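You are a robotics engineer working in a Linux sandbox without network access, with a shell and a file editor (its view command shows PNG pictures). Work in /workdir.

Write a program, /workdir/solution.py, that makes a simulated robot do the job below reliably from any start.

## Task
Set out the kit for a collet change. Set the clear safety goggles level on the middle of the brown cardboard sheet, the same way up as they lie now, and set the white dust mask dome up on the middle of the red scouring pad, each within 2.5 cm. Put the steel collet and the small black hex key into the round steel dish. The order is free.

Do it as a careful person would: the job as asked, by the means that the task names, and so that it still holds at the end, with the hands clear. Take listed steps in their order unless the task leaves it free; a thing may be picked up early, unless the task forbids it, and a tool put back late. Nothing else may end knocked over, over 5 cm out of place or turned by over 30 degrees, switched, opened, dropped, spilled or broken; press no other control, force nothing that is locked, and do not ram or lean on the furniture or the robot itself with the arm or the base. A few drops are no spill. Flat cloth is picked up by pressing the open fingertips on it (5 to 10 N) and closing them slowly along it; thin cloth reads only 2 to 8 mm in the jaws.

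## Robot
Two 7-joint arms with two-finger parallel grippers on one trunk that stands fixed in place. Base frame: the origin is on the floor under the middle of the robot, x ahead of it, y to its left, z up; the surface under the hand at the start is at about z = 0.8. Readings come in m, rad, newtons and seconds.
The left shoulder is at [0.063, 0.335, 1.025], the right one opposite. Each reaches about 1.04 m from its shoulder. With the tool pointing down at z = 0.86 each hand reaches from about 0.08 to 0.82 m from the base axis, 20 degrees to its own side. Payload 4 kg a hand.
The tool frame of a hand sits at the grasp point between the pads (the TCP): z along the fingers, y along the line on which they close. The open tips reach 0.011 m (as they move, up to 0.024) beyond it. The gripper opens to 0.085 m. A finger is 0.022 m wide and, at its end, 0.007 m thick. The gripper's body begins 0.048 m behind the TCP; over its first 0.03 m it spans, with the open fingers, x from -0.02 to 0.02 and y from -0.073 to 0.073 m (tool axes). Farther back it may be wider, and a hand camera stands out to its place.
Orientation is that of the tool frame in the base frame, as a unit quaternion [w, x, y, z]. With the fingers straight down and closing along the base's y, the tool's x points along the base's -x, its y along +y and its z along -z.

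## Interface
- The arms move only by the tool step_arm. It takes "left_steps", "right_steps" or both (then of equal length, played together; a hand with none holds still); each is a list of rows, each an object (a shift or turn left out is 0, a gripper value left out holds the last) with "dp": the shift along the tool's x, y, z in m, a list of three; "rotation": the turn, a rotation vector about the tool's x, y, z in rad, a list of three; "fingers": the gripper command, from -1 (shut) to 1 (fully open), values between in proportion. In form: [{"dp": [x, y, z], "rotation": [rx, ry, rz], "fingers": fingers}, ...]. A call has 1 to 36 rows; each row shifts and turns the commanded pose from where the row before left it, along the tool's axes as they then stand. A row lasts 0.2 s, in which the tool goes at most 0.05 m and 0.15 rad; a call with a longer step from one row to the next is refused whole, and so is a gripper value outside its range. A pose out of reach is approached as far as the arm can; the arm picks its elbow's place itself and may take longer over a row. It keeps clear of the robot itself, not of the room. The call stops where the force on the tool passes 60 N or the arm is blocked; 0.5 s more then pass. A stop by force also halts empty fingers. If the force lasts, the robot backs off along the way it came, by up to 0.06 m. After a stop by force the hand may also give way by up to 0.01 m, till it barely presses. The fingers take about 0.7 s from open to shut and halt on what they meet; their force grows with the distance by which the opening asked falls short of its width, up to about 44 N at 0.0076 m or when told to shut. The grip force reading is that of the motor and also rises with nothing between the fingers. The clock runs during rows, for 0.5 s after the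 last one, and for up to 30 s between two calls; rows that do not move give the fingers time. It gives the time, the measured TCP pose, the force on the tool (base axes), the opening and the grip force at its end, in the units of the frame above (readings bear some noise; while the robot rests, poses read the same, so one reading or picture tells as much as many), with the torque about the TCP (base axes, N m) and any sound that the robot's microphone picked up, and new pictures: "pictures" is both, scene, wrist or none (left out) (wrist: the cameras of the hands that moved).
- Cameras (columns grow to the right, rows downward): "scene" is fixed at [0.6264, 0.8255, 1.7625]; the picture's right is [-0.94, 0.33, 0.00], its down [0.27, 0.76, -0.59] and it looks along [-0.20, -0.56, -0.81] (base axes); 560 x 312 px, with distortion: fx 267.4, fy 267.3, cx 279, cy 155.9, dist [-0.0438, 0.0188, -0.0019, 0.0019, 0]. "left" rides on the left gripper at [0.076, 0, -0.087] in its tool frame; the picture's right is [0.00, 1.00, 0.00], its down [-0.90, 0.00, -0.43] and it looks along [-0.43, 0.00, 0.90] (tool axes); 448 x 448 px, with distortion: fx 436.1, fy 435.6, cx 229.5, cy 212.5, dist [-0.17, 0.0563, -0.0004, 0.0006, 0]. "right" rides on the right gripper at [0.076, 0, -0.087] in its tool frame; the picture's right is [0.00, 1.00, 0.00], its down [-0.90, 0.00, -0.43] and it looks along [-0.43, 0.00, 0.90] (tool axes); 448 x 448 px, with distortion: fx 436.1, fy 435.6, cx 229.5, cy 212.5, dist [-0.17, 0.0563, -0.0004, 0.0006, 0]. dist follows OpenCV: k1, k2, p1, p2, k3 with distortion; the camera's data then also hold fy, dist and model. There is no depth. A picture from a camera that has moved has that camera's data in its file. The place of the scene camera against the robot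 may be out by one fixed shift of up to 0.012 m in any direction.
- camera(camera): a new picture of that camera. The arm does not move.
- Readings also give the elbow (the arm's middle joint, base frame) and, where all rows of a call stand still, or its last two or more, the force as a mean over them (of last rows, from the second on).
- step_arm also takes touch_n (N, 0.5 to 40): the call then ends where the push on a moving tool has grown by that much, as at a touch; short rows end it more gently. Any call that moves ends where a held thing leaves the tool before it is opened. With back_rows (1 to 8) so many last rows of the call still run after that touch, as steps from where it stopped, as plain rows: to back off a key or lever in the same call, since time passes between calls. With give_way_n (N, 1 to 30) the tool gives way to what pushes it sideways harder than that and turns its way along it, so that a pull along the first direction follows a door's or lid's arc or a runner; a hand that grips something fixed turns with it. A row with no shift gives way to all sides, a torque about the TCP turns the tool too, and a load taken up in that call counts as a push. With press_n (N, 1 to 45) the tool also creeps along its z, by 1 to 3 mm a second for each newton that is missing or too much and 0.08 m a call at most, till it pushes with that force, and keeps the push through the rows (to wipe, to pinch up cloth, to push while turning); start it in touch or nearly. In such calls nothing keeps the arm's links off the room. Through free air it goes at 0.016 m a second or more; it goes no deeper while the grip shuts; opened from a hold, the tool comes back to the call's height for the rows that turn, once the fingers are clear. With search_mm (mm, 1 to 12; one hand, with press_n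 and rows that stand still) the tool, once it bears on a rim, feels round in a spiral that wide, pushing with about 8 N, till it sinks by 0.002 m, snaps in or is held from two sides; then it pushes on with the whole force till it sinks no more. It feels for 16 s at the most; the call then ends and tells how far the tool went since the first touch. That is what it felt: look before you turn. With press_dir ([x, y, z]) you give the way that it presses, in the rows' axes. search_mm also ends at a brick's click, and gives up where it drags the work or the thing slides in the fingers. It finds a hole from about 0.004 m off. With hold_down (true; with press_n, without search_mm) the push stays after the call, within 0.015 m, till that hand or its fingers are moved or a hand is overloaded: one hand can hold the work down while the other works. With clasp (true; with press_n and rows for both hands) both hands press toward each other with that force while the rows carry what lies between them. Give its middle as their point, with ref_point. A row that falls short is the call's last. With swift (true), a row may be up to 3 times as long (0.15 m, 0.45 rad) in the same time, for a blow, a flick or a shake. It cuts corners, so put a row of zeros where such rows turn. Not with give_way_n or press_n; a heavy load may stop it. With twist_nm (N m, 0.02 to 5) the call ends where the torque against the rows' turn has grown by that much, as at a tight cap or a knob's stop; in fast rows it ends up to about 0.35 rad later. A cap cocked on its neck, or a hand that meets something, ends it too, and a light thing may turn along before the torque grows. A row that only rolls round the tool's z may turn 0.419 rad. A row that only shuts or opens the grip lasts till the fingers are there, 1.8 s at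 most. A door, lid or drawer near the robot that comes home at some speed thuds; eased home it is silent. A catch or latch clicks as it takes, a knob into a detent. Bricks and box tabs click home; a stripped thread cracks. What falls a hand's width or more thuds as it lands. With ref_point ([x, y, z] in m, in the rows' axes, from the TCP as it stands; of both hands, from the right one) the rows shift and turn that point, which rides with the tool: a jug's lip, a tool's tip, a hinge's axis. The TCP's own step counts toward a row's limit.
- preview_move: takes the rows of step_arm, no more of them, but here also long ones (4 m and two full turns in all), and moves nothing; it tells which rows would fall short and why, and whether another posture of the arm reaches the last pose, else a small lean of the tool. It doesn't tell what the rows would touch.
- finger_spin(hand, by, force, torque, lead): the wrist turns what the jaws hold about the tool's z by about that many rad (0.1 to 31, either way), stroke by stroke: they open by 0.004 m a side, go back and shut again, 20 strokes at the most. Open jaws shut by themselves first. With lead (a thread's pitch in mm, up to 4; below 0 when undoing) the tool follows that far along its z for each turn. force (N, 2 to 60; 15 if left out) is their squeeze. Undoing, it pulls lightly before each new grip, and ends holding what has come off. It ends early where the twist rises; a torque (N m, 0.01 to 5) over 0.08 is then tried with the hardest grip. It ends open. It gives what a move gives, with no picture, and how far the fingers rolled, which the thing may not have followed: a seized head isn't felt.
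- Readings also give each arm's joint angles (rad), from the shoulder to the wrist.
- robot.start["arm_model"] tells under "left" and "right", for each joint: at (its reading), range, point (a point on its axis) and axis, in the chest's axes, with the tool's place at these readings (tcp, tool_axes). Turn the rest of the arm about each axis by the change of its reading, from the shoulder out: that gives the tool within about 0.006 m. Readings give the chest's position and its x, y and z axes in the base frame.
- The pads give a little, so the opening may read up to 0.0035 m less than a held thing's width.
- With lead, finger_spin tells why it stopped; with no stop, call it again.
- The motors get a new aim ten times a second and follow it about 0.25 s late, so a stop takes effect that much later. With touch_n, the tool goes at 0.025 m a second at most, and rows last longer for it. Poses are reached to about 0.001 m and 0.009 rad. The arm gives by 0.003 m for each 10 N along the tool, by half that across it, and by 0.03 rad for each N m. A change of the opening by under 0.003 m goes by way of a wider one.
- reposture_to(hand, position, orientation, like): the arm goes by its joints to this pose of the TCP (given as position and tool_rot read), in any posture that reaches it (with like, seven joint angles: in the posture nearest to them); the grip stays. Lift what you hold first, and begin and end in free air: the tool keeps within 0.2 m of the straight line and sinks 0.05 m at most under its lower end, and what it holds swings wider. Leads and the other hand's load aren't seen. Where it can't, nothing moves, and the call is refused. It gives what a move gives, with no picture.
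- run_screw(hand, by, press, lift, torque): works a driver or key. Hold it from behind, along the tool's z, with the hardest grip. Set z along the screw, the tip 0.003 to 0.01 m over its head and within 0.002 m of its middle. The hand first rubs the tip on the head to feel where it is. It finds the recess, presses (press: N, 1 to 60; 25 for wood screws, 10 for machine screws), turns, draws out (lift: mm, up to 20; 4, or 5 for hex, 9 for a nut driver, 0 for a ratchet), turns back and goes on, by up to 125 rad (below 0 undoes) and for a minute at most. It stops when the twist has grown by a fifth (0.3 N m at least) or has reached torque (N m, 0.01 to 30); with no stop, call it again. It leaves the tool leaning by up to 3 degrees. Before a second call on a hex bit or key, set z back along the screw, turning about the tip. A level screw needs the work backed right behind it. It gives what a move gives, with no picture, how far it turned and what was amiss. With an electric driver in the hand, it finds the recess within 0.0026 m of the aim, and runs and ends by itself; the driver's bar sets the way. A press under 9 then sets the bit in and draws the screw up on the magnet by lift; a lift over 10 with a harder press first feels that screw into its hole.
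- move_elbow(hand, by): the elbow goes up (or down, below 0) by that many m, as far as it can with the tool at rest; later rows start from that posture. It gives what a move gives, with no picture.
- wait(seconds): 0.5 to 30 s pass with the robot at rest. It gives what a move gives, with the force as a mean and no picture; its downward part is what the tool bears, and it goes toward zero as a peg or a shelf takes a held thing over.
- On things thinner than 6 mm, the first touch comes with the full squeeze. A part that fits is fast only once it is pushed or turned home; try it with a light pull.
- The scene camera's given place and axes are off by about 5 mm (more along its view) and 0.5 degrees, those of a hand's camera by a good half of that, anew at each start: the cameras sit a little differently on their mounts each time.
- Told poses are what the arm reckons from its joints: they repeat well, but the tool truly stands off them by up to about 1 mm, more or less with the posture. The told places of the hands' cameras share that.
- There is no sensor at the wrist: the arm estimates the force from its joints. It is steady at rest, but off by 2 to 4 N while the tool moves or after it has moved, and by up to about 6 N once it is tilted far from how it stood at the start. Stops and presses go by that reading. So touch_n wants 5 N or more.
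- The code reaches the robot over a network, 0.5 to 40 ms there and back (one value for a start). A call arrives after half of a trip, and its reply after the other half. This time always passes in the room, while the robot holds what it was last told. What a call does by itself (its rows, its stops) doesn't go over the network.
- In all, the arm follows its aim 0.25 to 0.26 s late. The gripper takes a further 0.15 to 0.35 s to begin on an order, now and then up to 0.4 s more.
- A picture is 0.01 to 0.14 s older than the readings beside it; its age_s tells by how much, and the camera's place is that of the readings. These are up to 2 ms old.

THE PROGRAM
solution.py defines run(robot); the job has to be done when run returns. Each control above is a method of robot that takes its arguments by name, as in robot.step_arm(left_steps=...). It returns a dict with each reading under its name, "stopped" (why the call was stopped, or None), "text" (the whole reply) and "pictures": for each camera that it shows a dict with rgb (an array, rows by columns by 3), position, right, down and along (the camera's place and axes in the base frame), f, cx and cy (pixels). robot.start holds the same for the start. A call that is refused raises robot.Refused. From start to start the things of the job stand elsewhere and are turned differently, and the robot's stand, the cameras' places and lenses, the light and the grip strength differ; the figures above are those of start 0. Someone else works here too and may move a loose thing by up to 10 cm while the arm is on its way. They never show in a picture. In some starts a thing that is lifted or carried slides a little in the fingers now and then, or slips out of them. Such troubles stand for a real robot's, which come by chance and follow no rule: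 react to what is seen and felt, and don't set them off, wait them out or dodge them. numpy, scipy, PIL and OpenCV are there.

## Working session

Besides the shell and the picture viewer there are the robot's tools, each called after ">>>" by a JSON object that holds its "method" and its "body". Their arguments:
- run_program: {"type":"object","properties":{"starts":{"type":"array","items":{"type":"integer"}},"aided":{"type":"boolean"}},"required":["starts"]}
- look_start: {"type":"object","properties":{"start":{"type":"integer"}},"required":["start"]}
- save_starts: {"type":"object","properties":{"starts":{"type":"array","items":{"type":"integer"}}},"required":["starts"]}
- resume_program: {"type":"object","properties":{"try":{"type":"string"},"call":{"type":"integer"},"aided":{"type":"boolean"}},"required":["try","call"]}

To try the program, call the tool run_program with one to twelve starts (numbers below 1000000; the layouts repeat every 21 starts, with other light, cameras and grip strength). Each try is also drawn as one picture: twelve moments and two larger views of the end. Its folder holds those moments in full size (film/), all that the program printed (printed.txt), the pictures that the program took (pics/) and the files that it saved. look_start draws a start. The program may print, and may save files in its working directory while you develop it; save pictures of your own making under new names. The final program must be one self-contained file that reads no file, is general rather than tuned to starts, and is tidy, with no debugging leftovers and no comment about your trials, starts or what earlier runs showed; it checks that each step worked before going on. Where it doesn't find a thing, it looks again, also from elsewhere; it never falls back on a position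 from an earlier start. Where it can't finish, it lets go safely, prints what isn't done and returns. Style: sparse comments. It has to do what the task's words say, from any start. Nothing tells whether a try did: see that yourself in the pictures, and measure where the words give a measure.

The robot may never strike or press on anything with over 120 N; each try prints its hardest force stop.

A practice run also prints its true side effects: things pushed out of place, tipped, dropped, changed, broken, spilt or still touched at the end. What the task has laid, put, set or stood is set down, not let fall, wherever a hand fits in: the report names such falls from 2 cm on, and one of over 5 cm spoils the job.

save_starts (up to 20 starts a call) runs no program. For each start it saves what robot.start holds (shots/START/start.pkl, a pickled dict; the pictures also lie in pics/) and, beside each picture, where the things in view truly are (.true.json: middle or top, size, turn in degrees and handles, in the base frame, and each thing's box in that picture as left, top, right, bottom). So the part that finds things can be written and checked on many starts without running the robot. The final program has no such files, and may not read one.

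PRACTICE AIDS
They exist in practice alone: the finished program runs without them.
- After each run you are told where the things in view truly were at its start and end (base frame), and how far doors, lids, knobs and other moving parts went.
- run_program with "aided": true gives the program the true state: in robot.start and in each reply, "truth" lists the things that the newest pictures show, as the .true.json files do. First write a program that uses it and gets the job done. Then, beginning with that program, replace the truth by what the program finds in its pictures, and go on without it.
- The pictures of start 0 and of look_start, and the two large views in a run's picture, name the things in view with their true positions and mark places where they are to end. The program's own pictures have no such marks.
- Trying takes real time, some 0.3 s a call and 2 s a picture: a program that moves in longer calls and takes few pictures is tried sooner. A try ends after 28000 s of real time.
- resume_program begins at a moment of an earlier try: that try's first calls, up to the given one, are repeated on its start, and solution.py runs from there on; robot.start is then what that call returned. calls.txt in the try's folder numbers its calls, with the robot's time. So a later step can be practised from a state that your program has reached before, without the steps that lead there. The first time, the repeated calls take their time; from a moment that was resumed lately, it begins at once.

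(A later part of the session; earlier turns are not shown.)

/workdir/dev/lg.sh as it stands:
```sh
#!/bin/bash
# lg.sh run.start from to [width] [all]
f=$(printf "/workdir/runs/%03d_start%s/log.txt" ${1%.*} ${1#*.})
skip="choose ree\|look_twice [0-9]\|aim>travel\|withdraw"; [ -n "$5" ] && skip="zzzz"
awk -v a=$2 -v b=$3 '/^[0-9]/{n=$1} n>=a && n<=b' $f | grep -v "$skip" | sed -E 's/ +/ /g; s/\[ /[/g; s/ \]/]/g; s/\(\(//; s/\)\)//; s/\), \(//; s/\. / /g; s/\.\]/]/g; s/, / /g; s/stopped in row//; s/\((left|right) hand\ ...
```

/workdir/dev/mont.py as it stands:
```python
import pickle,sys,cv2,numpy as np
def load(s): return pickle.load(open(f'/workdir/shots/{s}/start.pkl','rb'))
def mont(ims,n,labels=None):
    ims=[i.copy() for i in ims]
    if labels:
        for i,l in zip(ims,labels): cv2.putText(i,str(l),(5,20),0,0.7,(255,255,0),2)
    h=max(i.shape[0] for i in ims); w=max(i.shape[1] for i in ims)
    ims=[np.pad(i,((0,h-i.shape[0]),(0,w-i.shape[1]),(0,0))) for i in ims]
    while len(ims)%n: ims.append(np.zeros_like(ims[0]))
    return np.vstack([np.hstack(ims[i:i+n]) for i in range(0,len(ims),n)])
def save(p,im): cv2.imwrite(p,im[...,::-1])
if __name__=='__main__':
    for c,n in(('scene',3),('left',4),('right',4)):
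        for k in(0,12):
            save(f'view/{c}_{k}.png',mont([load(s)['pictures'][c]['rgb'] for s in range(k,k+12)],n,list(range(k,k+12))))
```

>>> {"method": "run_program", "body": {"starts": [2,6], "aided": true}}

```text
start 2: the program ran to its end; ended at 230 s after 184 calls; force stops 0; side effects: none; picture: runs/012_start2/film.png
truly, at the start (base frame, m): safety goggles middle [0.475, 0.294, 0.837], turned -90.0 degrees; cardboard sheet middle [0.453, 0.596, 0.802], turned -96.0 degrees; dust mask middle [0.4, -0.13, 0.832], turned -94.0 degrees; scouring pad middle [0.418, 0.114, 0.805], turned -24.0 degrees; steel collet middle [0.577, -0.108, 0.821], turned 162.0 degrees; weighing dish middle [0.565, -0.371, 0.82], turned 99.0 degrees; four millimetre hex key middle [0.393, -0.276, 0.802], turned -87.0 degrees; nail brush middle [0.445, -0.356, 0.817], turned -90.0 degrees; console emergency stop middle [0.619, -0.45, 0.935], slid to 0.0 (shut 0.0, open 0.008); green start button middle [0.636, -0.235, 0.85], slid to -0.0 (shut 0.0, open 0.004); black stop button middle [0.636, -0.285, 0.85], slid to -0.0 (shut 0.0, open 0.004); blue count clear button middle [0.636, -0.335, 0.85], slid to -0.0 (shut 0.0, open 0.004); cell light switch middle [0.632, -0.406, 0.852], turned to 90.0 degrees (shut 0.0, open 90.0); eighty-hole perforated plate middle [0.774, 0.156, 0.876], turned -89.0 degrees; main switch middle [0.632, -0.481, 0.852], turned to 90.0 degrees (shut 0.0, open 90.0)
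truly, at the end (base frame, m): safety goggles middle [0.475, 0.294, 0.837], turned -90.0 degrees; cardboard sheet middle [0.453, 0.596, 0.802], turned -96.0 degrees; dust mask middle [0.404, -0.165, 0.831], turned -105.0 degrees; scouring pad middle [0.418, 0.114, 0.805], turned -24.0 degrees; steel collet middle [0.577, -0.108, 0.821], turned 162.0 degrees; weighing dish middle [0.565, -0.371, 0.82], turned 99.0 degrees; four millimetre hex key middle [0.393, -0.276, 0.802], turned -87.0 degrees; nail brush middle [0.445, -0.356, 0.817], turned -90.0 degrees; cell light switch middle [0.632, -0.406, 0.852], turned to 90.0 degrees (shut 0.0, open 90.0); console emergency stop middle [0.619, -0.45, 0.935], slid to 0.0 (shut 0.0, open 0.008); main switch middle [0.632, -0.481, 0.852], turned to 90.0 degrees (shut 0.0, open 90.0)
truly, parts that move: console emergency stop slides from 0 (shut) to 8 (open) mm: 0 at the start, 0 to 0 on the way, 0 at the end; green start button slides from 0 (shut) to 4 (open) mm: -0 at the start, -0 to -0 on the way, -0 at the end; black stop button slides from 0 (shut) to 4 (open) mm: -0 at the start, -0 to -0 on the way, -0 at the end; blue count clear button slides from 0 (shut) to 4 (open) mm: -0 at the start, -0 to -0 on the way, -0 at the end; cell light switch turns from 0 (shut) to 90 (open) degrees: 90 at the start, 90 to 90 on the way, 90 at the end; main switch turns from 0 (shut) to 90 (open) degrees: 90 at the start, 90 to 90 on the way, 90 at the end
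0.001 0.017 (0, 0.002) z 0.8786 0.8814 (0.0252, 26.2) (0.0202, 12.6) (0.0202, 12.1) [-0. -6. 21.] 0
0.001 0.017 (0.002, 0) z 0.878 0.8814 (0.0252, 27.6) (0.0202, 12.8) (0.0202, 12.4) [-1. -0. 21.] 0
0.001 0.017 (-0.002, -0.002) z 0.8785 0.8815 (0.0259, 31.4) (0.0202, 12.3) (0.0202, 12.0) [-1. -2. 22.] 0
0.001 0.021 (0, 0.002) z 0.8779 0.8809 (0.0288, 25.6) (0.023, 8.7) (0.0227, 6.2) [-0.  6. 22.] 1
0.001 0.021 (0.002, 0) z 0.8778 0.8812 (0.0284, 23.7) (0.0227, 6.5) (0.0227, 6.0) [ 0. -1. 22.] 0
0.001 0.021 (-0.002, -0.002) z 0.8786 0.881 (0.0284, 23.1) (0.0227, 7.6) (0.0223, 6.9) [ 0. -3. 22.] 0
0.001 0.0245 (0, 0.002) z 0.8788 0.8811 (0.0299, 17.9) SLIP
0.001 0.0245 (0.002, 0) z 0.8774 0.881 (0.0288, 13.8) (0.0259, 3.5) (0.0259, 3.7) [-0. -0. 22.] 0
0.001 0.0245 (-0.002, -0.002) z 0.8784 0.8811 (0.0281, 11.5) SLIP
0.0025 0.017 (0, 0.002) z 0.878 0.8814 (0.0259, 31.2) (0.0202, 13.3) (0.0194, 12.1) [-0.  1. 23.] 0
0.0025 0.017 (0.002, 0) z 0.878 0.8823 (0.0274, 34.8) (0.0202, 12.3) (0.0202, 12.3) [-0. -2. 24.] 3
0.0025 0.017 (-0.002, -0.002) z 0.8785 0.8827 (0.0259, 30.3) SLIP
0.0025 0.021 (0, 0.002) z 0.8771 0.8811 (0.0288, 27.2) (0.023, 4.6) (0.023, 5.9) [ 0.  1. 23.] 0
0.0025 0.021 (0.002, 0) z 0.8782 0.8816 (0.0284, 24.5) (0.023, 6.7) (0.0227, 6.1) [-1.  0. 24.] 1
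0.0025 0.021 (-0.002, -0.002) z 0.8785 0.8824 (0.0288, 25.3) (0.023, 9.2) (0.0227, 8.2) [ 1. -6. 23.] 4
0.0025 0.0245 (0, 0.002) z 0.878 0.8812 (0.0263, 8.8) (0.0259, 3.8) (0.0259, 3.3) [ 0.  1. 23.] 0
0.0025 0.0245 (0.002, 0) z 0.8765 0.8808 (0.031, 21.0) (0.0263, 8.6) (0.0259, 2.5) [ 0. -4. 22.] 0
0.0025 0.0245 (-0.002, -0.002) z 0.8786 0.8835 (0.0263, 7.8) (0.0259, 7.8) (0.0259, 6.8) [ 0. -5. 23.] 5
cpu 1 pics 0

start 6: the program ran to its end; ended at 118 s after 93 calls; force stops 0; side effects: dust mask was let fall 2 cm into its place; picture: runs/012_start6/film.png
truly, at the start (base frame, m): safety goggles middle [0.419, 0.245, 0.837], turned 20.0 degrees; cardboard sheet middle [0.439, 0.494, 0.802], turned -2.0 degrees; dust mask middle [0.538, -0.177, 0.832], turned 107.0 degrees; scouring pad middle [0.462, 0.029, 0.805], turned 77.0 degrees; steel collet middle [0.592, -0.056, 0.821], turned 64.0 degrees; weighing dish middle [0.574, -0.331, 0.82], turned 0.0 degrees; four millimetre hex key middle [0.401, -0.194, 0.802], turned 28.0 degrees; nail brush middle [0.445, -0.429, 0.817], turned -90.0 degrees; green start button middle [0.636, -0.285, 0.85], slid to -0.0 (shut 0.0, open 0.004); black stop button middle [0.636, -0.335, 0.85], slid to -0.0 (shut 0.0, open 0.004); eighty-hole perforated plate middle [0.774, 0.106, 0.876], turned -89.0 degrees; blue count clear button middle [0.636, -0.385, 0.85], slid to -0.0 (shut 0.0, open 0.004); console emergency stop middle [0.619, -0.5, 0.935], slid to 0.0 (shut 0.0, open 0.008); jaws drawer middle [0.552, 0.335, 0.687], slid to 0.0 (shut 0.0, open 0.42)
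truly, at the end (base frame, m): safety goggles middle [0.419, 0.245, 0.837], turned 20.0 degrees; cardboard sheet middle [0.439, 0.494, 0.802], turned -2.0 degrees; dust mask middle [0.532, -0.168, 0.832], turned 103.0 degrees; scouring pad middle [0.462, 0.029, 0.805], turned 77.0 degrees; steel collet middle [0.592, -0.056, 0.821], turned 64.0 degrees; weighing dish middle [0.574, -0.331, 0.82], turned 0.0 degrees; four millimetre hex key middle [0.401, -0.194, 0.802], turned 28.0 degrees; nail brush middle [0.445, -0.429, 0.817], turned -90.0 degrees; console emergency stop middle [0.619, -0.5, 0.935], slid to 0.0 (shut 0.0, open 0.008); eighty-hole perforated plate middle [0.774, 0.106, 0.876], turned -89.0 degrees; thin carbide rod middle [0.936, 0.024, 0.907], turned -117.0 degrees
truly, parts that move: green start button slides from 0 (shut) to 4 (open) mm: -0 at the start, -0 to -0 on the way, -0 at the end; black stop button slides from 0 (shut) to 4 (open) mm: -0 at the start, -0 to -0 on the way, -0 at the end; blue count clear button slides from 0 (shut) to 4 (open) mm: -0 at the start, -0 to -0 on the way, -0 at the end; console emergency stop slides from 0 (shut) to 8 (open) mm: 0 at the start, 0 to 0 on the way, 0 at the end; jaws drawer slides from 0 (shut) to 420 (open) mm: 0 at the start, 0 to 0 on the way, 0 at the end
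0.001 0.017 (0, 0.002) z 0.8779 0.8809 (0.0285, 31.7) (0.0205, 11.3) (0.0205, 10.8) [-1.  2. 22.] 1
0.001 0.017 (0.002, 0) z 0.8773 0.8807 (0.0288, 31.2) (0.0205, 11.2) (0.0205, 11.0) [ 0. -0. 22.] 0
0.001 0.017 (-0.002, -0.002) z 0.8777 0.8805 (0.0285, 31.0) (0.0205, 11.4) (0.0205, 11.7) [ 1. -5. 22.] 0
0.001 0.021 (0, 0.002) z 0.8773 0.8805 (0.0314, 27.5) (0.023, 6.1) (0.023, 6.9) [-1.  5. 22.] 1
0.001 0.021 (0.002, 0) z 0.8763 0.8799 (0.0301, 28.3) (0.0237, 9.7) (0.0227, 8.2) [ 1. -2. 20.] 1
0.001 0.021 (-0.002, -0.002) z 0.8776 0.8804 (0.0304, 25.4) (0.023, 8.8) (0.0227, 7.1) [-1.  4. 22.] 0
0.001 0.0245 (0, 0.002) z 0.8781 0.8809 (0.0262, 7.0) (0.0256, 3.4) (0.0256, 3.7) [ 0.  2. 22.] 0
0.001 0.0245 (0.002, 0) z 0.8778 0.8809 (0.0259, 5.2) (0.0256, 4.5) (0.0256, 4.0) [ 0.  1. 22.] 0
0.001 0.0245 (-0.002, -0.002) z 0.8778 0.8806 (0.0301, 16.0) (0.0256, 4.4) (0.0227, 0.1) [-1. -1. 22.] 0
Traceback (most recent call last):
  File "solution.py", line 1161, in run
    _run(p)
    ~~~~^^^
  File "solution.py", line 1185, in _run
    h.move(Pose([*g.at[:2],z1+0.001]),step=0.007); h.grip(0.045); h.move(h.pose.moved(0.02*UP))
    ~~~~~~^^^^^^^^^^^^^^^^^^^^^^^^^^^^^^^^^^^^^^^
  File "solution.py", line 636, in move
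    raise Setback(f"the {self.side} hand {stopped}")
<run_path>.Setback: the right hand stopped in row 1 (right hand): the held thing left the tool; the commanded pose is now the measured one

cpu 1 pics 0
```

```bash
cd /workdir/dev; cat show.py off.py; python3 show.py 11.4:25,26,30,31,46,58; ./lg.sh 11.4 261 430 130 | grep -v "pick>grip\|pick>travel\|pick [0-9]\|pick>feel"
```

```text
import sys,pickle,glob; sys.path.insert(0,'/workdir/dev')
from mont import *
def shots(r): a,b=r.split('.'); return pickle.load(open(f'/workdir/runs/{int(a):03d}_start{b}/shots.pkl','rb'))
if __name__=='__main__':
    ims=[];lab=[]
    for a in sys.argv[1:]:
        r,idx=a.split(':'); S=shots(r)
        for i in idx.split(','):
            for j in ([int(i)] if i.lstrip('-').isdigit() else [k for k,s in enumerate(S) if i in s['where']]):
                ims.append(S[j]['pic']['rgb']); lab.append(f'{r}:{j}')
    m=mont(ims,min(len(ims),4 if len(ims)<=16 else 6),lab)
    if m.shape[1]>1500: m=cv2.resize(m,None,fx=1500/m.shape[1],fy=1500/m.shape[1],interpolation=cv2.INTER_AREA)
    save('/workdir/view/a.png',m)
import sys,glob,pickle,time; sys.path.insert(0,'/workdir/dev')
from clean import *
import clean
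from mont import mont,save,load
from show import shots
np.set_printoptions(precision=3,suppress=True,linewidth=200)
N={'mask':'dust mask','key':'four millimetre hex key','collet':'steel collet','goggles':'safety goggles','dish':'weighing dish','pad':'scouring pad','sheet':'cardboard sheet','brush':'nail brush','console':'green start button'}
def pose(s): return Pose(*s['pose'])
def view(s,shift=None):
    p=pose(s); v=View(s['pic'],p.axes@(s['shift'] if shift is None else shift),s['cast'])
    for part in finger_parts(s['opening']): v.hide(p.world(part))
    return v
def dots(im,v,P,col=(255,0,0),k=1):
    for u in v.pixels(P).reshape(-1,2): cv2.circle(im,tuple(np.round((u+.5)*k-.5).astype(int).tolist()),1,col,-1)
def crop(im,v,P,k=1,pad=15,size=370):
    u=v.pixels(P).reshape(-1,2)*k; c=(u.min(0)+u.max(0))/2; h=int((u.max(0)-u.min(0)).max()+2*pad*k)
    return cv2.resize(cv2.getRectSubPix(im,(h,h),tuple(map(float,c))),(size,size),interpolation=cv2.INTER_AREA)
def big(s,k=2): return cv2.resize(s['pic']['rgb'],None,fx=k,fy=k,interpolation=cv2.INTER_CUBIC)
def out(ims,n=4,lab=None): save('/workdir/view/a.png',mont(ims,n,lab))
262 t306 r place>hover>travel 10 [.5395 -.4365 .8971] [-19 0 0] w .0 30.6 F [-3.2 -.3 -.6]  9 the held thing left the tool; the co
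 TRUE steel collet [.496 -.336 .833] -> [.541 -.362 .815] yaw -57.0 tilt 82 [.793 .838]
!! the right hand  9 the held thing left the tool; the commanded pose is now the measured one
!! the collet isn't in the fingers
268 pic#70  find_dish dish .82 [.558 -.459 .8][. . 0] ERR [-2.7 .8] 
271 pic#71 273 pic#72  find_collet collet .51 [.533 -.362 .821][. . 0] ERR [-8.4 -.2] 
 find_lying_collet collet .55 [.54  -.362 .815][6. -82. -0] ERR [-.7 .3] 
276 pic#73 278 pic#74  find_collet collet .55 [.621 -.319 .821][. . 0] ERR [80.1 42.6] 
 find_lying_collet collet .53 [.601 -.476 .815][71. -82. -0] ERR [59.6 -113.9] 
!! the collet isn't in sight
281 pic#75  find_dish dish .82 [.558 -.459 .8][. . 0] ERR [-2.6 .6] 
282 t325 r inspect>survey>travel 7 [.4359 -.4471 1.0701] [-27 -5 -0] w .0851 .0 F [-.8 .6 .8] 
283 pic#76 285 pic#77 286 t328 l inspect>survey>travel 9 [.4353 .5837 1.0701] [44 -5 -0] w .0851 .1 F [.3 .0 -.5] 
287 pic#78 289 pic#79 290 t332 l inspect>survey>travel 10 [.4351 .3625 1.0682] [15 -5 -0] w .0851 .0 F [-1.1 .9 -1.8] 
291 pic#80 293 pic#81 294 t335 l inspect>survey>travel 11 [.4355 .1239 1.0684] [15 -5 0] w .0851 .1 F [-1.7 -1.1 .0] 
295 pic#82 297 pic#83 298 t339 r inspect>survey>travel 6 [.4358 -.2758 1.0702] [-15 -5 0] w .0851 .0 F [-.6 -.3 .1] 
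299 pic#84 301 pic#85 302 t342 l inspect>survey>travel>make_way>travel 7 [.4201 .3502 1.1008] [0 -0 0] w .0851 .0 F [-.2 -1.6 -1.1] 
303 t344 r inspect>survey>travel 6 [.4352 -.0964 1.0706] [-15 -5 -0] w .0851 .0 F [-1.3 -.7 .1] 
304 pic#86 306 pic#87  find_collet collet .53 [.467 -.438 .821][. . 0] ERR [-74.1 -75.6] 
 find_collet collet .47 [.581 .593 .821][. . 0] ERR [40.2 955.2] 
 find_collet collet .46 [.597 .327 .821][. . 0] ERR [56.4 688.9] 
 find_collet collet .62 [.606 .073 .821][. . 0] ERR [64.7 434.8] 
 find_collet collet .49 [.522 -.35  .821][. . 0] ERR [-18.6 11.7] 
 find_collet collet .48 [.61  .039 .821][. . 0] ERR [68.8 400.7] 
 find_lying_collet collet .52 [.601 -.475 .815][69. -82. 0] ERR [60 -112.8] 
 find_lying_collet collet .35 [.588 .574 .815][-123. -82. -0] ERR [47.2 935.7] 
 find_lying_collet collet .41 [.594 .56  .815][-122. -82. -0] ERR [52.6 922.3] 
 find_lying_collet collet .45 [.562 .035 .815][5. -82. -0] ERR [20.8 397.4] 
 find_lying_collet collet .62 [.538 -.363 .815][3. -82. -0] ERR [-2.8 -1.4] 
 find_lying_collet collet .38 [.494 .051 .815][-169. -82. 0] ERR [-47 413.3] 
309 pic#88 311 pic#89  find_collet collet .50 [.536 -.355 .821][. . 0] ERR [-5.3 7.1] 
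 find_lying_collet collet .72 [.54  -.363 .815][4. -82. 0] ERR [-1 -1.2] 
 choose om to grasp the collet cost .31 [.54 -.363 .83] [-86 0 0]
315 pic#90  find_lying_collet collet .71 [.539 -.362 .815][6. -82. -0] ERR [-1.5 .1] 
 TRUE steel collet [.541 -.362 .815] -> [.541 -.362 .816] yaw -85.0 tilt 90 [.796 .836]
 TRUE steel collet [.541 -.362 .816] -> [.54 -.363 .828] yaw -85.0 tilt 90 [.808 .848]
 choose to set down the collet cost .56 [.556 -.465 .833] [-117 -0 0]
321 t373 r place>hover>travel 8 [.5557 -.4659 .8785] [-116 -0 -0] w .0 34.3 F [-.8 .5 -.1]  8 the held thing left the tool; the co
 TRUE steel collet [.54 -.362 .828] -> [.537 -.452 .819] yaw 141.0 tilt 82 [.793 .845]
 TRUE weighing dish [.561 -.46 .82] -> [.558 -.459 .82] yaw 159.0 tilt 0 [.8 .841]
 TRUE four millimetre hex key [.571 -.461 .827] -> [.582 -.484 .831] yaw -7.0 tilt 30 [.804 .859]
!! the right hand  8 the held thing left the tool; the commanded pose is now the measured one
!! the collet isn't in the fingers
327 pic#91  find_dish dish .76 [.557 -.458 .8][. . 0] ERR [-.5 .6] 
330 pic#92 332 pic#93  find_collet collet .49 [.591 -.454 .821][. . 0] ERR [53.9 -2] 
 find_collet collet .50 [.592 -.454 .825][. . 0] ERR [54.7 -1.7] 
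 find_lying_collet collet .56 [.535 -.451 .815][61. -82. 0] ERR [-2.2 1.4] 
 find_lying_collet collet .60 [.537 -.451 .819][59. -82. 0] ERR [-.3 .8] 
335 pic#94  find_dish dish .77 [.558 -.458 .8][. . 0] ERR [-.4 .7] 
338 pic#95 340 pic#96  find_collet collet .46 [.511 -.448 .821][. . 0] ERR [-26.1 4.5] 
 find_lying_collet collet .62 [.535 -.451 .815][59. -82. -0] ERR [-2.2 .8] 
 find_lying_collet collet .64 [.536 -.451 .819][59. -82. 0] ERR [-1 .7] 
343 pic#97  find_dish dish .78 [.558 -.458 .8][. . 0] ERR [-.4 .6] 
346 pic#98 348 pic#99  find_key key .84 [.469 -.479 .821][67. 29. 138] ERR [-119.5 11.5 -17.7] 73.5 
351 pic#100 353 pic#101  find_key key .47 [.52  -.456 .84][87. -61. 90] ERR [-62.1 17.2 4.4] 94.2 
356 pic#102 358 pic#103  find_key key .92 [.585 -.472 .832][-7. 30. -3] ERR [.3 0 .8] -.2 
 find_key key .92 [.585 -.472 .831][-7. 30. -3] ERR [.4 .2 .2] -.0 
361 pic#104 363 pic#105  find_key key .79 [.473 -.485 .824][58. 34. 138] ERR [-114.5 7 -13.6] 64.9 
366 pic#106 368 pic#107  find_key key .50 [.469 -.485 .832][69. 43. 90] ERR [-110.3 6.1 -8.8] 76.3 
371 pic#108 373 pic#109  find_key key .96 [.585 -.472 .83][-7. 29. 0] ERR [.5 .3 -1.7] .1 
 find_key key .96 [.585 -.472 .831][-7. 29. 0] ERR [.7 .2 -.3] -.1 
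!! the key isn't in sight
376 pic#110  find_dish dish .78 [.558 -.458 .8][. . 0] ERR [-.3 .7] 
377 t422 r inspect>survey>travel 14 [.4458 -.5575 1.0998] [-95 -5 0] w .0851 .0 F [-1.0 .8 -.7] 
378 pic#111 380 pic#112 381 t427 l inspect>survey>travel 14 [.4456 .4735 1.1003] [85 -5 0] w .0851 .0 F [-1.3 -1.4 .8] 
382 pic#113 384 pic#114 385 t430 l inspect>survey>travel 9 [.4459 .254 1.1003] [70 -5 -0] w .0851 .0 F [-1.1 -.2 -.4] 
386 pic#115 388 pic#116 389 t434 l inspect>survey>travel 10 [.4462 .0129 1.1001] [70 -5 0] w .0851 .0 F [-1.4 -1.4 -1.0] 
390 pic#117 392 pic#118 393 t437 r inspect>survey>travel 8 [.4453 -.386 1.0998] [-73 -5 -0] w .0851 .0 F [-1.2 -.8 2.5] 
394 pic#119 396 pic#120 397 t441 l inspect>survey>travel>make_way>travel 12 [.4201 .3501 1.1005] [-0 -0 -0] w .0851 .1 F [.4 -.2 -1.0] 
398 t444 r inspect>survey>travel 7 [.4457 -.2062 1.1012] [-70 -5 -0] w .0851 .0 F [-1.4 -1.0 1.0] 
399 pic#121 401 pic#122  find_key key .78 [.401 -.63  .802][537. . 0] ERR [-178.9 -134 -29] -176.1 
 find_key key .75 [.621 .604 .802][450. . 180] ERR [26.9 1086.8 -29] 96.9 
 find_key key .71 [.609 .256 .802][87. . 0] ERR [38.5 738.7 -29] 94.0 
 find_key key .73 [.615 .069 .802][88. . 0] ERR [45.1 551.1 -29] 95.1 
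 find_key key .75 [.623 -.573 .803][86. -8. 90] ERR [40.7 -91.9 -39.3] 92.8 
 find_key key .85 [.518 -.438 .837][262. -32. -54] ERR [-71.6 43.4 15.1] -91.5 
404 pic#123 406 pic#124  find_key key .90 [.585 -.474 .827][-9. 26. -9] ERR [-.2 -1.5 -2.4] -2.3 
 find_key key .90 [.585 -.474 .828][-9. 26. -9] ERR [-.4 -1.4 -2.2] -1.9 
409 pic#125 411 pic#126  find_key key .94 [.585 -.473 .828][-6. 38. -39] ERR [-2.9 2.4 2.6] .7 
 find_key key .94 [.585 -.473 .829][-6. 39. -39] ERR [-3.1 2.5 2.9] .7 
414 pic#127  find_slab pad .58 [.529 -.014 .8][76. . 0] ERR [-2.8 .1] 
417 pic#128  find_mask mask .87 [.534 -.015 .8][. . 0] ERR [3.5 -2.3] 
 find_mask mask .88 [.529 -.014 .809][. . 0] ERR [-1 -1.2] 
420 pic#129  find_slab sheet .66 [.488 .439 .8][90. . 0] ERR [-2.3 .7] 
423 pic#130  find_goggles goggles .89 [.489 .439 .8][3. . 0] ERR [.9 .4] 3.3 
 find_goggles goggles .91 [.487 .439 .805][3. . 0] ERR [-1.3 .2] 2.8 
424 t472 l travel 6 [.3999 .3297 1.1207] [-0 0 0] w .0851 .0 F [-.5 .3 -1.4] 
425 t475 r travel 12 [.3989 -.3297 1.1191] [0 0 0] w .0851 .1 F [-.9 -.1 .2] 
```

View /workdir/view/a.png

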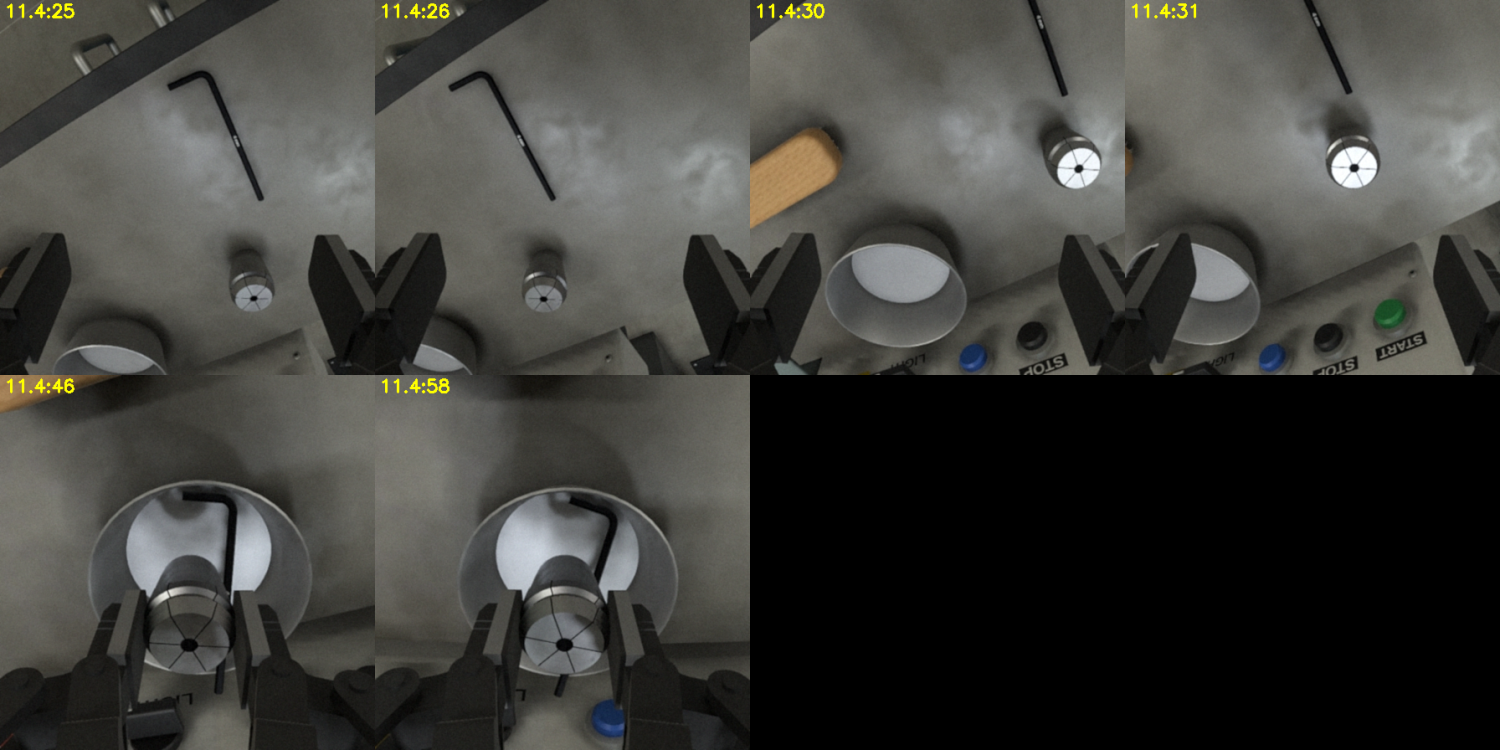

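```bash
cd /workdir/dev; python3 show.py 11.4:98,99,104,105,71,72,92,125; ./lg.sh 11.1 215 370 130 | grep -v "pick>grip\|pick>travel\|pick [0-9]\|pick>feel\|survey"
```

```text
215 pic#55  find_dish dish .88 [.632 -.463 .8][. . 0] ERR [4.2 .2] 
218 pic#56  find_dish dish .62 [.631 -.463 .8][. . 0] ERR [2.9 -.1] 
221 pic#57 223 pic#58  find_key key .97 [.577 -.434 .802][67. . 180] ERR [3.1 1.6 0] -.5 
 choose room to grasp the key cost .52 [.596 -.391 .824] [-293 -12 0]
227 pic#59  follow_key key .99 [.577 -.434 .802][67. . 180] ERR [2.7 1.8 0] -.5 
 TRUE four millimetre hex key [.563 -.432 .802] -> [.563 -.432 .82] yaw 66.0 tilt 180 [.818 .822]
233 pic#60  find_held_key key .46 [-.03  -.002 -.034][. 17. -260] ERR [17.4 9.4 -14] .8 (([-.042 -.001 -.034]) ([. 12. -180]))
 choose om to set down the key cost .37 [.629 -.413 .872] [-263 11 -11]
235 t307 r place>hover>travel 10 [.6279 -.407 .9046] [97 -0 -12] w .0039 26.5 F [2.1 2.1 -.7] 
 TRUE four millimetre hex key [.563 -.432 .82] -> [.629 -.453 .868] yaw 100.0 tilt 163 [.853 .884]
236 pic#61  find_dish dish .62 [.63  -.461 .8][. . 0] ERR [2.5 2] 
 find_held_key key .43 [-.03  -.002 -.032][1. 14. -261] ERR [11.7 19.3 -6.1] .5 (([-.042 -.001 -.034]) ([. 12. -180]))
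237 t310 r place>set_down>feel 9 [.6288 -.4112 .8714] [97 11 -11] w .0039 26.9 F [3.9 1.5 -1.2] 
 TRUE four millimetre hex key [.629 -.453 .868] -> [.628 -.449 .828] yaw 100.0 tilt 155 [.804 .852]
243 pic#62  find_dish dish .61 [.631 -.463 .8][. . 0] ERR [3.2 .2] 
246 pic#63 248 pic#64  find_key key .95 [.641 -.448 .829][100. 23. 180] ERR [2.1 .4 1.9] -1.2 
 find_key key .95 [.641 -.448 .829][100. 24. 180] ERR [2.2 .4 1.7] -.9 
251 pic#65  find_dish dish .54 [.631 -.463 .8][. . 0] ERR [3.5 0] 
254 pic#66 256 pic#67  find_dish dish .84 [.632 -.464 .8][. . 0] ERR [4.3 -.6] 
259 pic#68  find_dish dish .56 [.631 -.463 .8][. . 0] ERR [3.2 .2] 
262 pic#69 264 pic#70  find_dish dish .83 [.632 -.462 .8][. . 0] ERR [4.2 .5] 
267 pic#71  find_dish dish .56 [.631 -.463 .8][. . 0] ERR [2.9 .1] 
270 pic#72 272 pic#73  find_dish dish .84 [.632 -.462 .8][. . 0] ERR [4.2 .8] 
275 pic#74  find_dish dish .57 [.631 -.463 .8][. . 0] ERR [2.9 -.1] 
278 pic#75 280 pic#76  find_dish dish .83 [.632 -.464 .8][. . 0] ERR [3.7 -.7] 
!! the dish isn't in sight
304 pic#87 306 pic#88  find_dish dish .75 [.63  -.465 .8][. . 0] ERR [1.8 -2.1] 
309 pic#89  find_dish dish .77 [.628 -.464 .8][. . 0] ERR [-.1 -.8] 
312 pic#90 314 pic#91  find_collet collet .89 [.633 -.309 .821][. . 0] ERR [-.7 -.7] 
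 choose om to grasp the collet cost .05 [.629 -.308 .845] [-15 20 0]
318 pic#92  find_collet collet .75 [.633 -.308 .821][. . 0] ERR [-.8 -.1] 
 TRUE steel collet [.634 -.308 .821] -> [.634 -.308 .833] yaw 49.0 tilt 0 [.812 .854]
 choose to set down the collet cost .08 [.611 -.464 .848] [0 20 0]
324 t395 r place>hover>travel 11 [.6115 -.4638 .8929] [-0 20 0] w .0328 30.7 F [2.6 .2 -5.8] 
 TRUE steel collet [.634 -.308 .833] -> [.617 -.464 .87] yaw 64.0 tilt 0 [.849 .891]
325 pic#93  find_dish dish .63 [.625 -.464 .8][. . 0] ERR [-3.4 -1.3] 
326 t398 r place>set_down>feel 12 [.6082 -.4635 .8482] [0 20 -0] w .0328 30.5 F [3.5 1.4 .8] 
 TRUE steel collet [.617 -.464 .87] -> [.614 -.464 .825] yaw 64.0 tilt 0 [.804 .846]
332 pic#94  find_dish dish .77 [.628 -.464 .8][. . 0] ERR [-.4 -1] 
335 pic#95 337 pic#96  find_collet collet .93 [.615 -.465 .821][. . 0] ERR [2.1 -1.4] 
 find_collet collet .89 [.613 -.464 .825][. . 0] ERR [-.1 -.4] 
340 pic#97  find_dish dish .76 [.628 -.464 .8][. . 0] ERR [-.4 -.8] 
343 pic#98 345 pic#99  find_collet collet .93 [.615 -.465 .821][. . 0] ERR [2 -1.3] 
 find_collet collet .89 [.613 -.464 .825][. . 0] ERR [-.3 -.1] 
348 pic#100  find_dish dish .69 [.628 -.464 .8][. . 0] ERR [.1 -.9] 
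351 pic#101 353 pic#102  find_key key .94 [.639 -.449 .825][101. 24. 180] ERR [1 -.7 -2.8] -.4 
 find_key key .94 [.639 -.448 .825][101. 24. 180] ERR [.8 -.5 -2.4] -.5 
356 pic#103  find_slab pad .56 [.571 -.059 .8][156. . 0] ERR [-1.6 -0] 
359 pic#104  find_mask mask .83 [.576 -.063 .8][. . 0] ERR [5 -1.8] 
 find_mask mask .87 [.571 -.062 .809][. . 0] ERR [.4 -.6] 
362 pic#105  find_slab sheet .66 [.518 .426 .8][82. . 0] ERR [-1.8 1.6] 
365 pic#106  find_goggles goggles .92 [.522 .424 .8][13. . 0] ERR [1.3 .9] 4.3 
 find_goggles goggles .92 [.52  .424 .805][12. . 0] ERR [-1.5 .5] 3.0 
366 t429 l travel 7 [.4002 .3294 1.1199] [0 0 -0] w .085 .0 F [.5 1.3 1.0] 
367 t432 r travel 12 [.3997 -.3301 1.1199] [-0 -0 0] w .085 .0 F [.8 .8 -2.2] 
```

View /workdir/view/a.png

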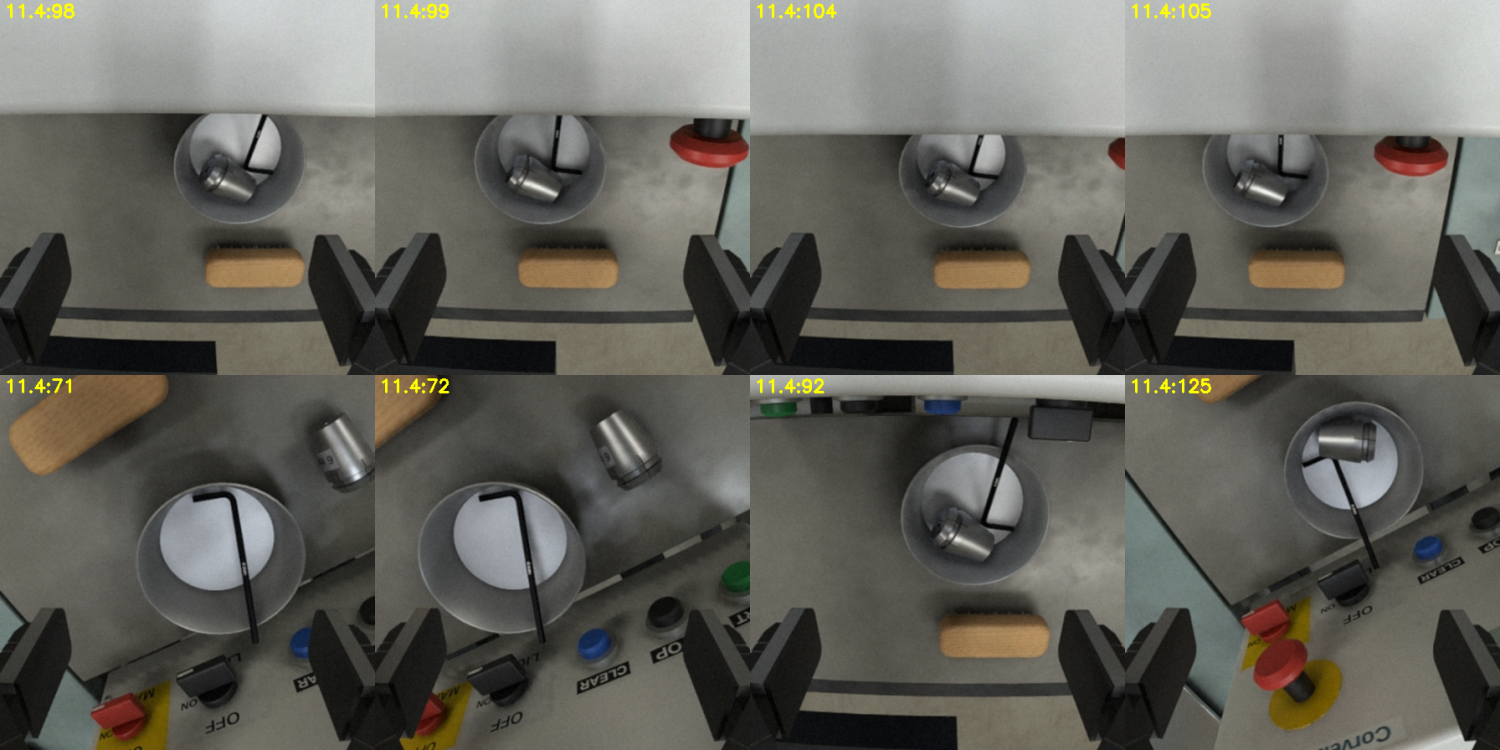

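```bash
cd /workdir/dev; python3 show.py 11.1:33,54,65,15 11.3:25,26 11.6:27 11.4:21; ./lg.sh 11.6 116 250 130 | grep -v "pick>grip\|pick>travel\|pick [0-9]\|pick>feel\|survey" | head -50
```

```text
116 pic#29  find_mask mask .82 [.464 .031 .8][. . 0] ERR [4.1 1.8] 
 find_mask mask .89 [.46  .029 .809][. . 0] ERR [-.4 .5] 
119 pic#30  find_dish dish .92 [.574 -.331 .8][. . 0] ERR [-.4 .4] 
122 pic#31 124 pic#32  find_key key .92 [.396 -.182 .802][28. . 0] ERR [-.6 1.3 0] .5 
 choose room to grasp the key cost .15 [.4 -.179 .824] [28 0 0]
128 pic#33  follow_key key .94 [.396 -.183 .802][28. . 0] ERR [-0 .2 0] .5 
 TRUE four millimetre hex key [.401 -.194 .802] -> [.402 -.194 .821] yaw 29.0 tilt 0 [.819 .823]
134 pic#34  find_held_key key .89 [-.006 0  -.022][-. -4. -0] ERR [-1.6 0 .1] -.5 (([-.004 .001 -.022]) ([-. . -0]))
 choose om to set down the key cost .37 [.562 -.322 .85] [-280 31 -0]
136 t180 r place>hover>travel 36 [.5386 -.2976 .934] [125 15 -0] w .0038 27.6 F [2.4 -1.9 1.5] 
 TRUE four millimetre hex key [.401 -.194 .82] -> [.548 -.29 .911] yaw 125.0 tilt 15 [.896 .927]
137 t182 r place>hover>travel 7 [.5618 -.3174 .8899] [80 18 -0] w .0038 27.7 F [.5 -1.3 .9] 
 TRUE four millimetre hex key [.548 -.29 .911] -> [.574 -.318 .867] yaw 80.0 tilt 18 [.849 .885]
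138 pic#35  find_dish dish .78 [.575 -.332 .8][. . 0] ERR [1.2 -.9] 
 find_held_key key .92 [-.005 -.001 -.022][-. -4. -0] ERR [.5 -.8 .3] -.1 (([-.006 0  -.022]) ([-. -4. -0]))
139 t185 r place>set_down>feel 11 [.5651 -.3227 .8524] [80 30 0] w .0038 28.4 F [.8 -.8 4.3] 
 TRUE four millimetre hex key [.574 -.318 .867] -> [.578 -.318 .831] yaw 80.0 tilt 29 [.804 .857]
 TRUE four millimetre hex key [.578 -.318 .831] -> [.578 -.318 .828] yaw 81.0 tilt 26 [.804 .852]
145 pic#36  find_dish dish .44 [.575 -.33  .8][. . 0] ERR [1.4 2.1] 
148 pic#37 150 pic#38  find_dish dish .46 [.574 -.33  .8][. . 0] ERR [.5 1.8] 
!! the dish isn't in sight
173 pic#49 175 pic#50  find_dish dish .90 [.575 -.33  .8][. . 0] ERR [.9 1.6] 
178 pic#51  find_dish dish .89 [.574 -.331 .8][. . 0] ERR [-.2 .7] 
181 pic#52 183 pic#53  find_key key .96 [.566 -.315 .826][81. 26. 0] ERR [-.5 .8 -2.4] .3 
 find_key key .90 [.575 -.308 .806][71. . 0] ERR [7.9 4.8 -22] -10.3 
186 pic#54  find_dish dish .89 [.574 -.331 .8][. . 0] ERR [-0 .6] 
189 pic#55 191 pic#56  find_collet collet .90 [.591 -.056 .821][. . 0] ERR [-.6 .1] 
 choose om to grasp the collet cost .04 [.586 -.057 .845] [15 28 0]
195 pic#57  find_collet collet .78 [.591 -.056 .821][. . 0] ERR [-.8 -.3] 
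 TRUE steel collet [.592 -.056 .821] -> [.591 -.055 .834] yaw 64.0 tilt 0 [.813 .855]
 choose to set down the collet cost .01 [.581 -.336 .848] [-15 28 -0]
201 t253 r place>hover>travel 17 [.5823 -.3359 .8929] [-15 28 -0] w .032 32.0 F [1.0 -1.2 -1.4] 
 TRUE steel collet [.592 -.056 .833] -> [.588 -.337 .87] yaw 34.0 tilt 0 [.849 .891]
202 pic#58  find_dish dish .74 [.572 -.331 .8][. . 0] ERR [-2.2 1.2] 
203 t256 r place>set_down>feel 12 [.5789 -.3354 .8481] [-15 28 -0] w .032 31.5 F [-.4 -1.8 -1.5]  12 TOUCH
 TRUE steel collet [.588 -.337 .87] -> [.585 -.337 .825] yaw 34.0 tilt 0 [.804 .846]
209 pic#59  find_dish dish .84 [.574 -.331 .8][. . 0] ERR [.3 .8] 
212 pic#60 214 pic#61  find_collet collet .92 [.587 -.336 .821][. . 0] ERR [2.5 .8] 
 find_collet collet .91 [.586 -.336 .825][. . 0] ERR [.5 .9] 
217 pic#62  find_dish dish .86 [.574 -.331 .8][. . 0] ERR [.2 .9] 
220 pic#63 222 pic#64  find_collet collet .93 [.587 -.336 .821][. . 0] ERR [2.2 .8] 
 find_collet collet .91 [.585 -.336 .825][. . 0] ERR [-.3 .8] 
225 pic#65  find_dish dish .86 [.574 -.331 .8][. . 0] ERR [.3 .7] 
228 pic#66 230 pic#67  find_key key .95 [.565 -.314 .828][82. 27. -3] ERR [-1.4 1 .5] .6 
 find_key key .95 [.565 -.314 .829][82. 28. -6] ERR [-1.8 .9 1.8] .8 
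233 pic#68  find_slab pad .58 [.46 .03 .8][76. . 0] ERR [-1.5 1] 
236 pic#69  find_mask mask .85 [.464 .03  .8][. . 0] ERR [4.1 .5] 
 find_mask mask .91 [.46  .029 .809][. . 0] ERR [-.6 .4] 
239 pic#70  find_slab sheet .65 [.438 .494 .8][178. . 0] ERR [-1.3 -.2] 
242 pic#71  find_goggles goggles .89 [.437 .495 .8][122. . 0] ERR [-.9 1.3] -3.7 
```

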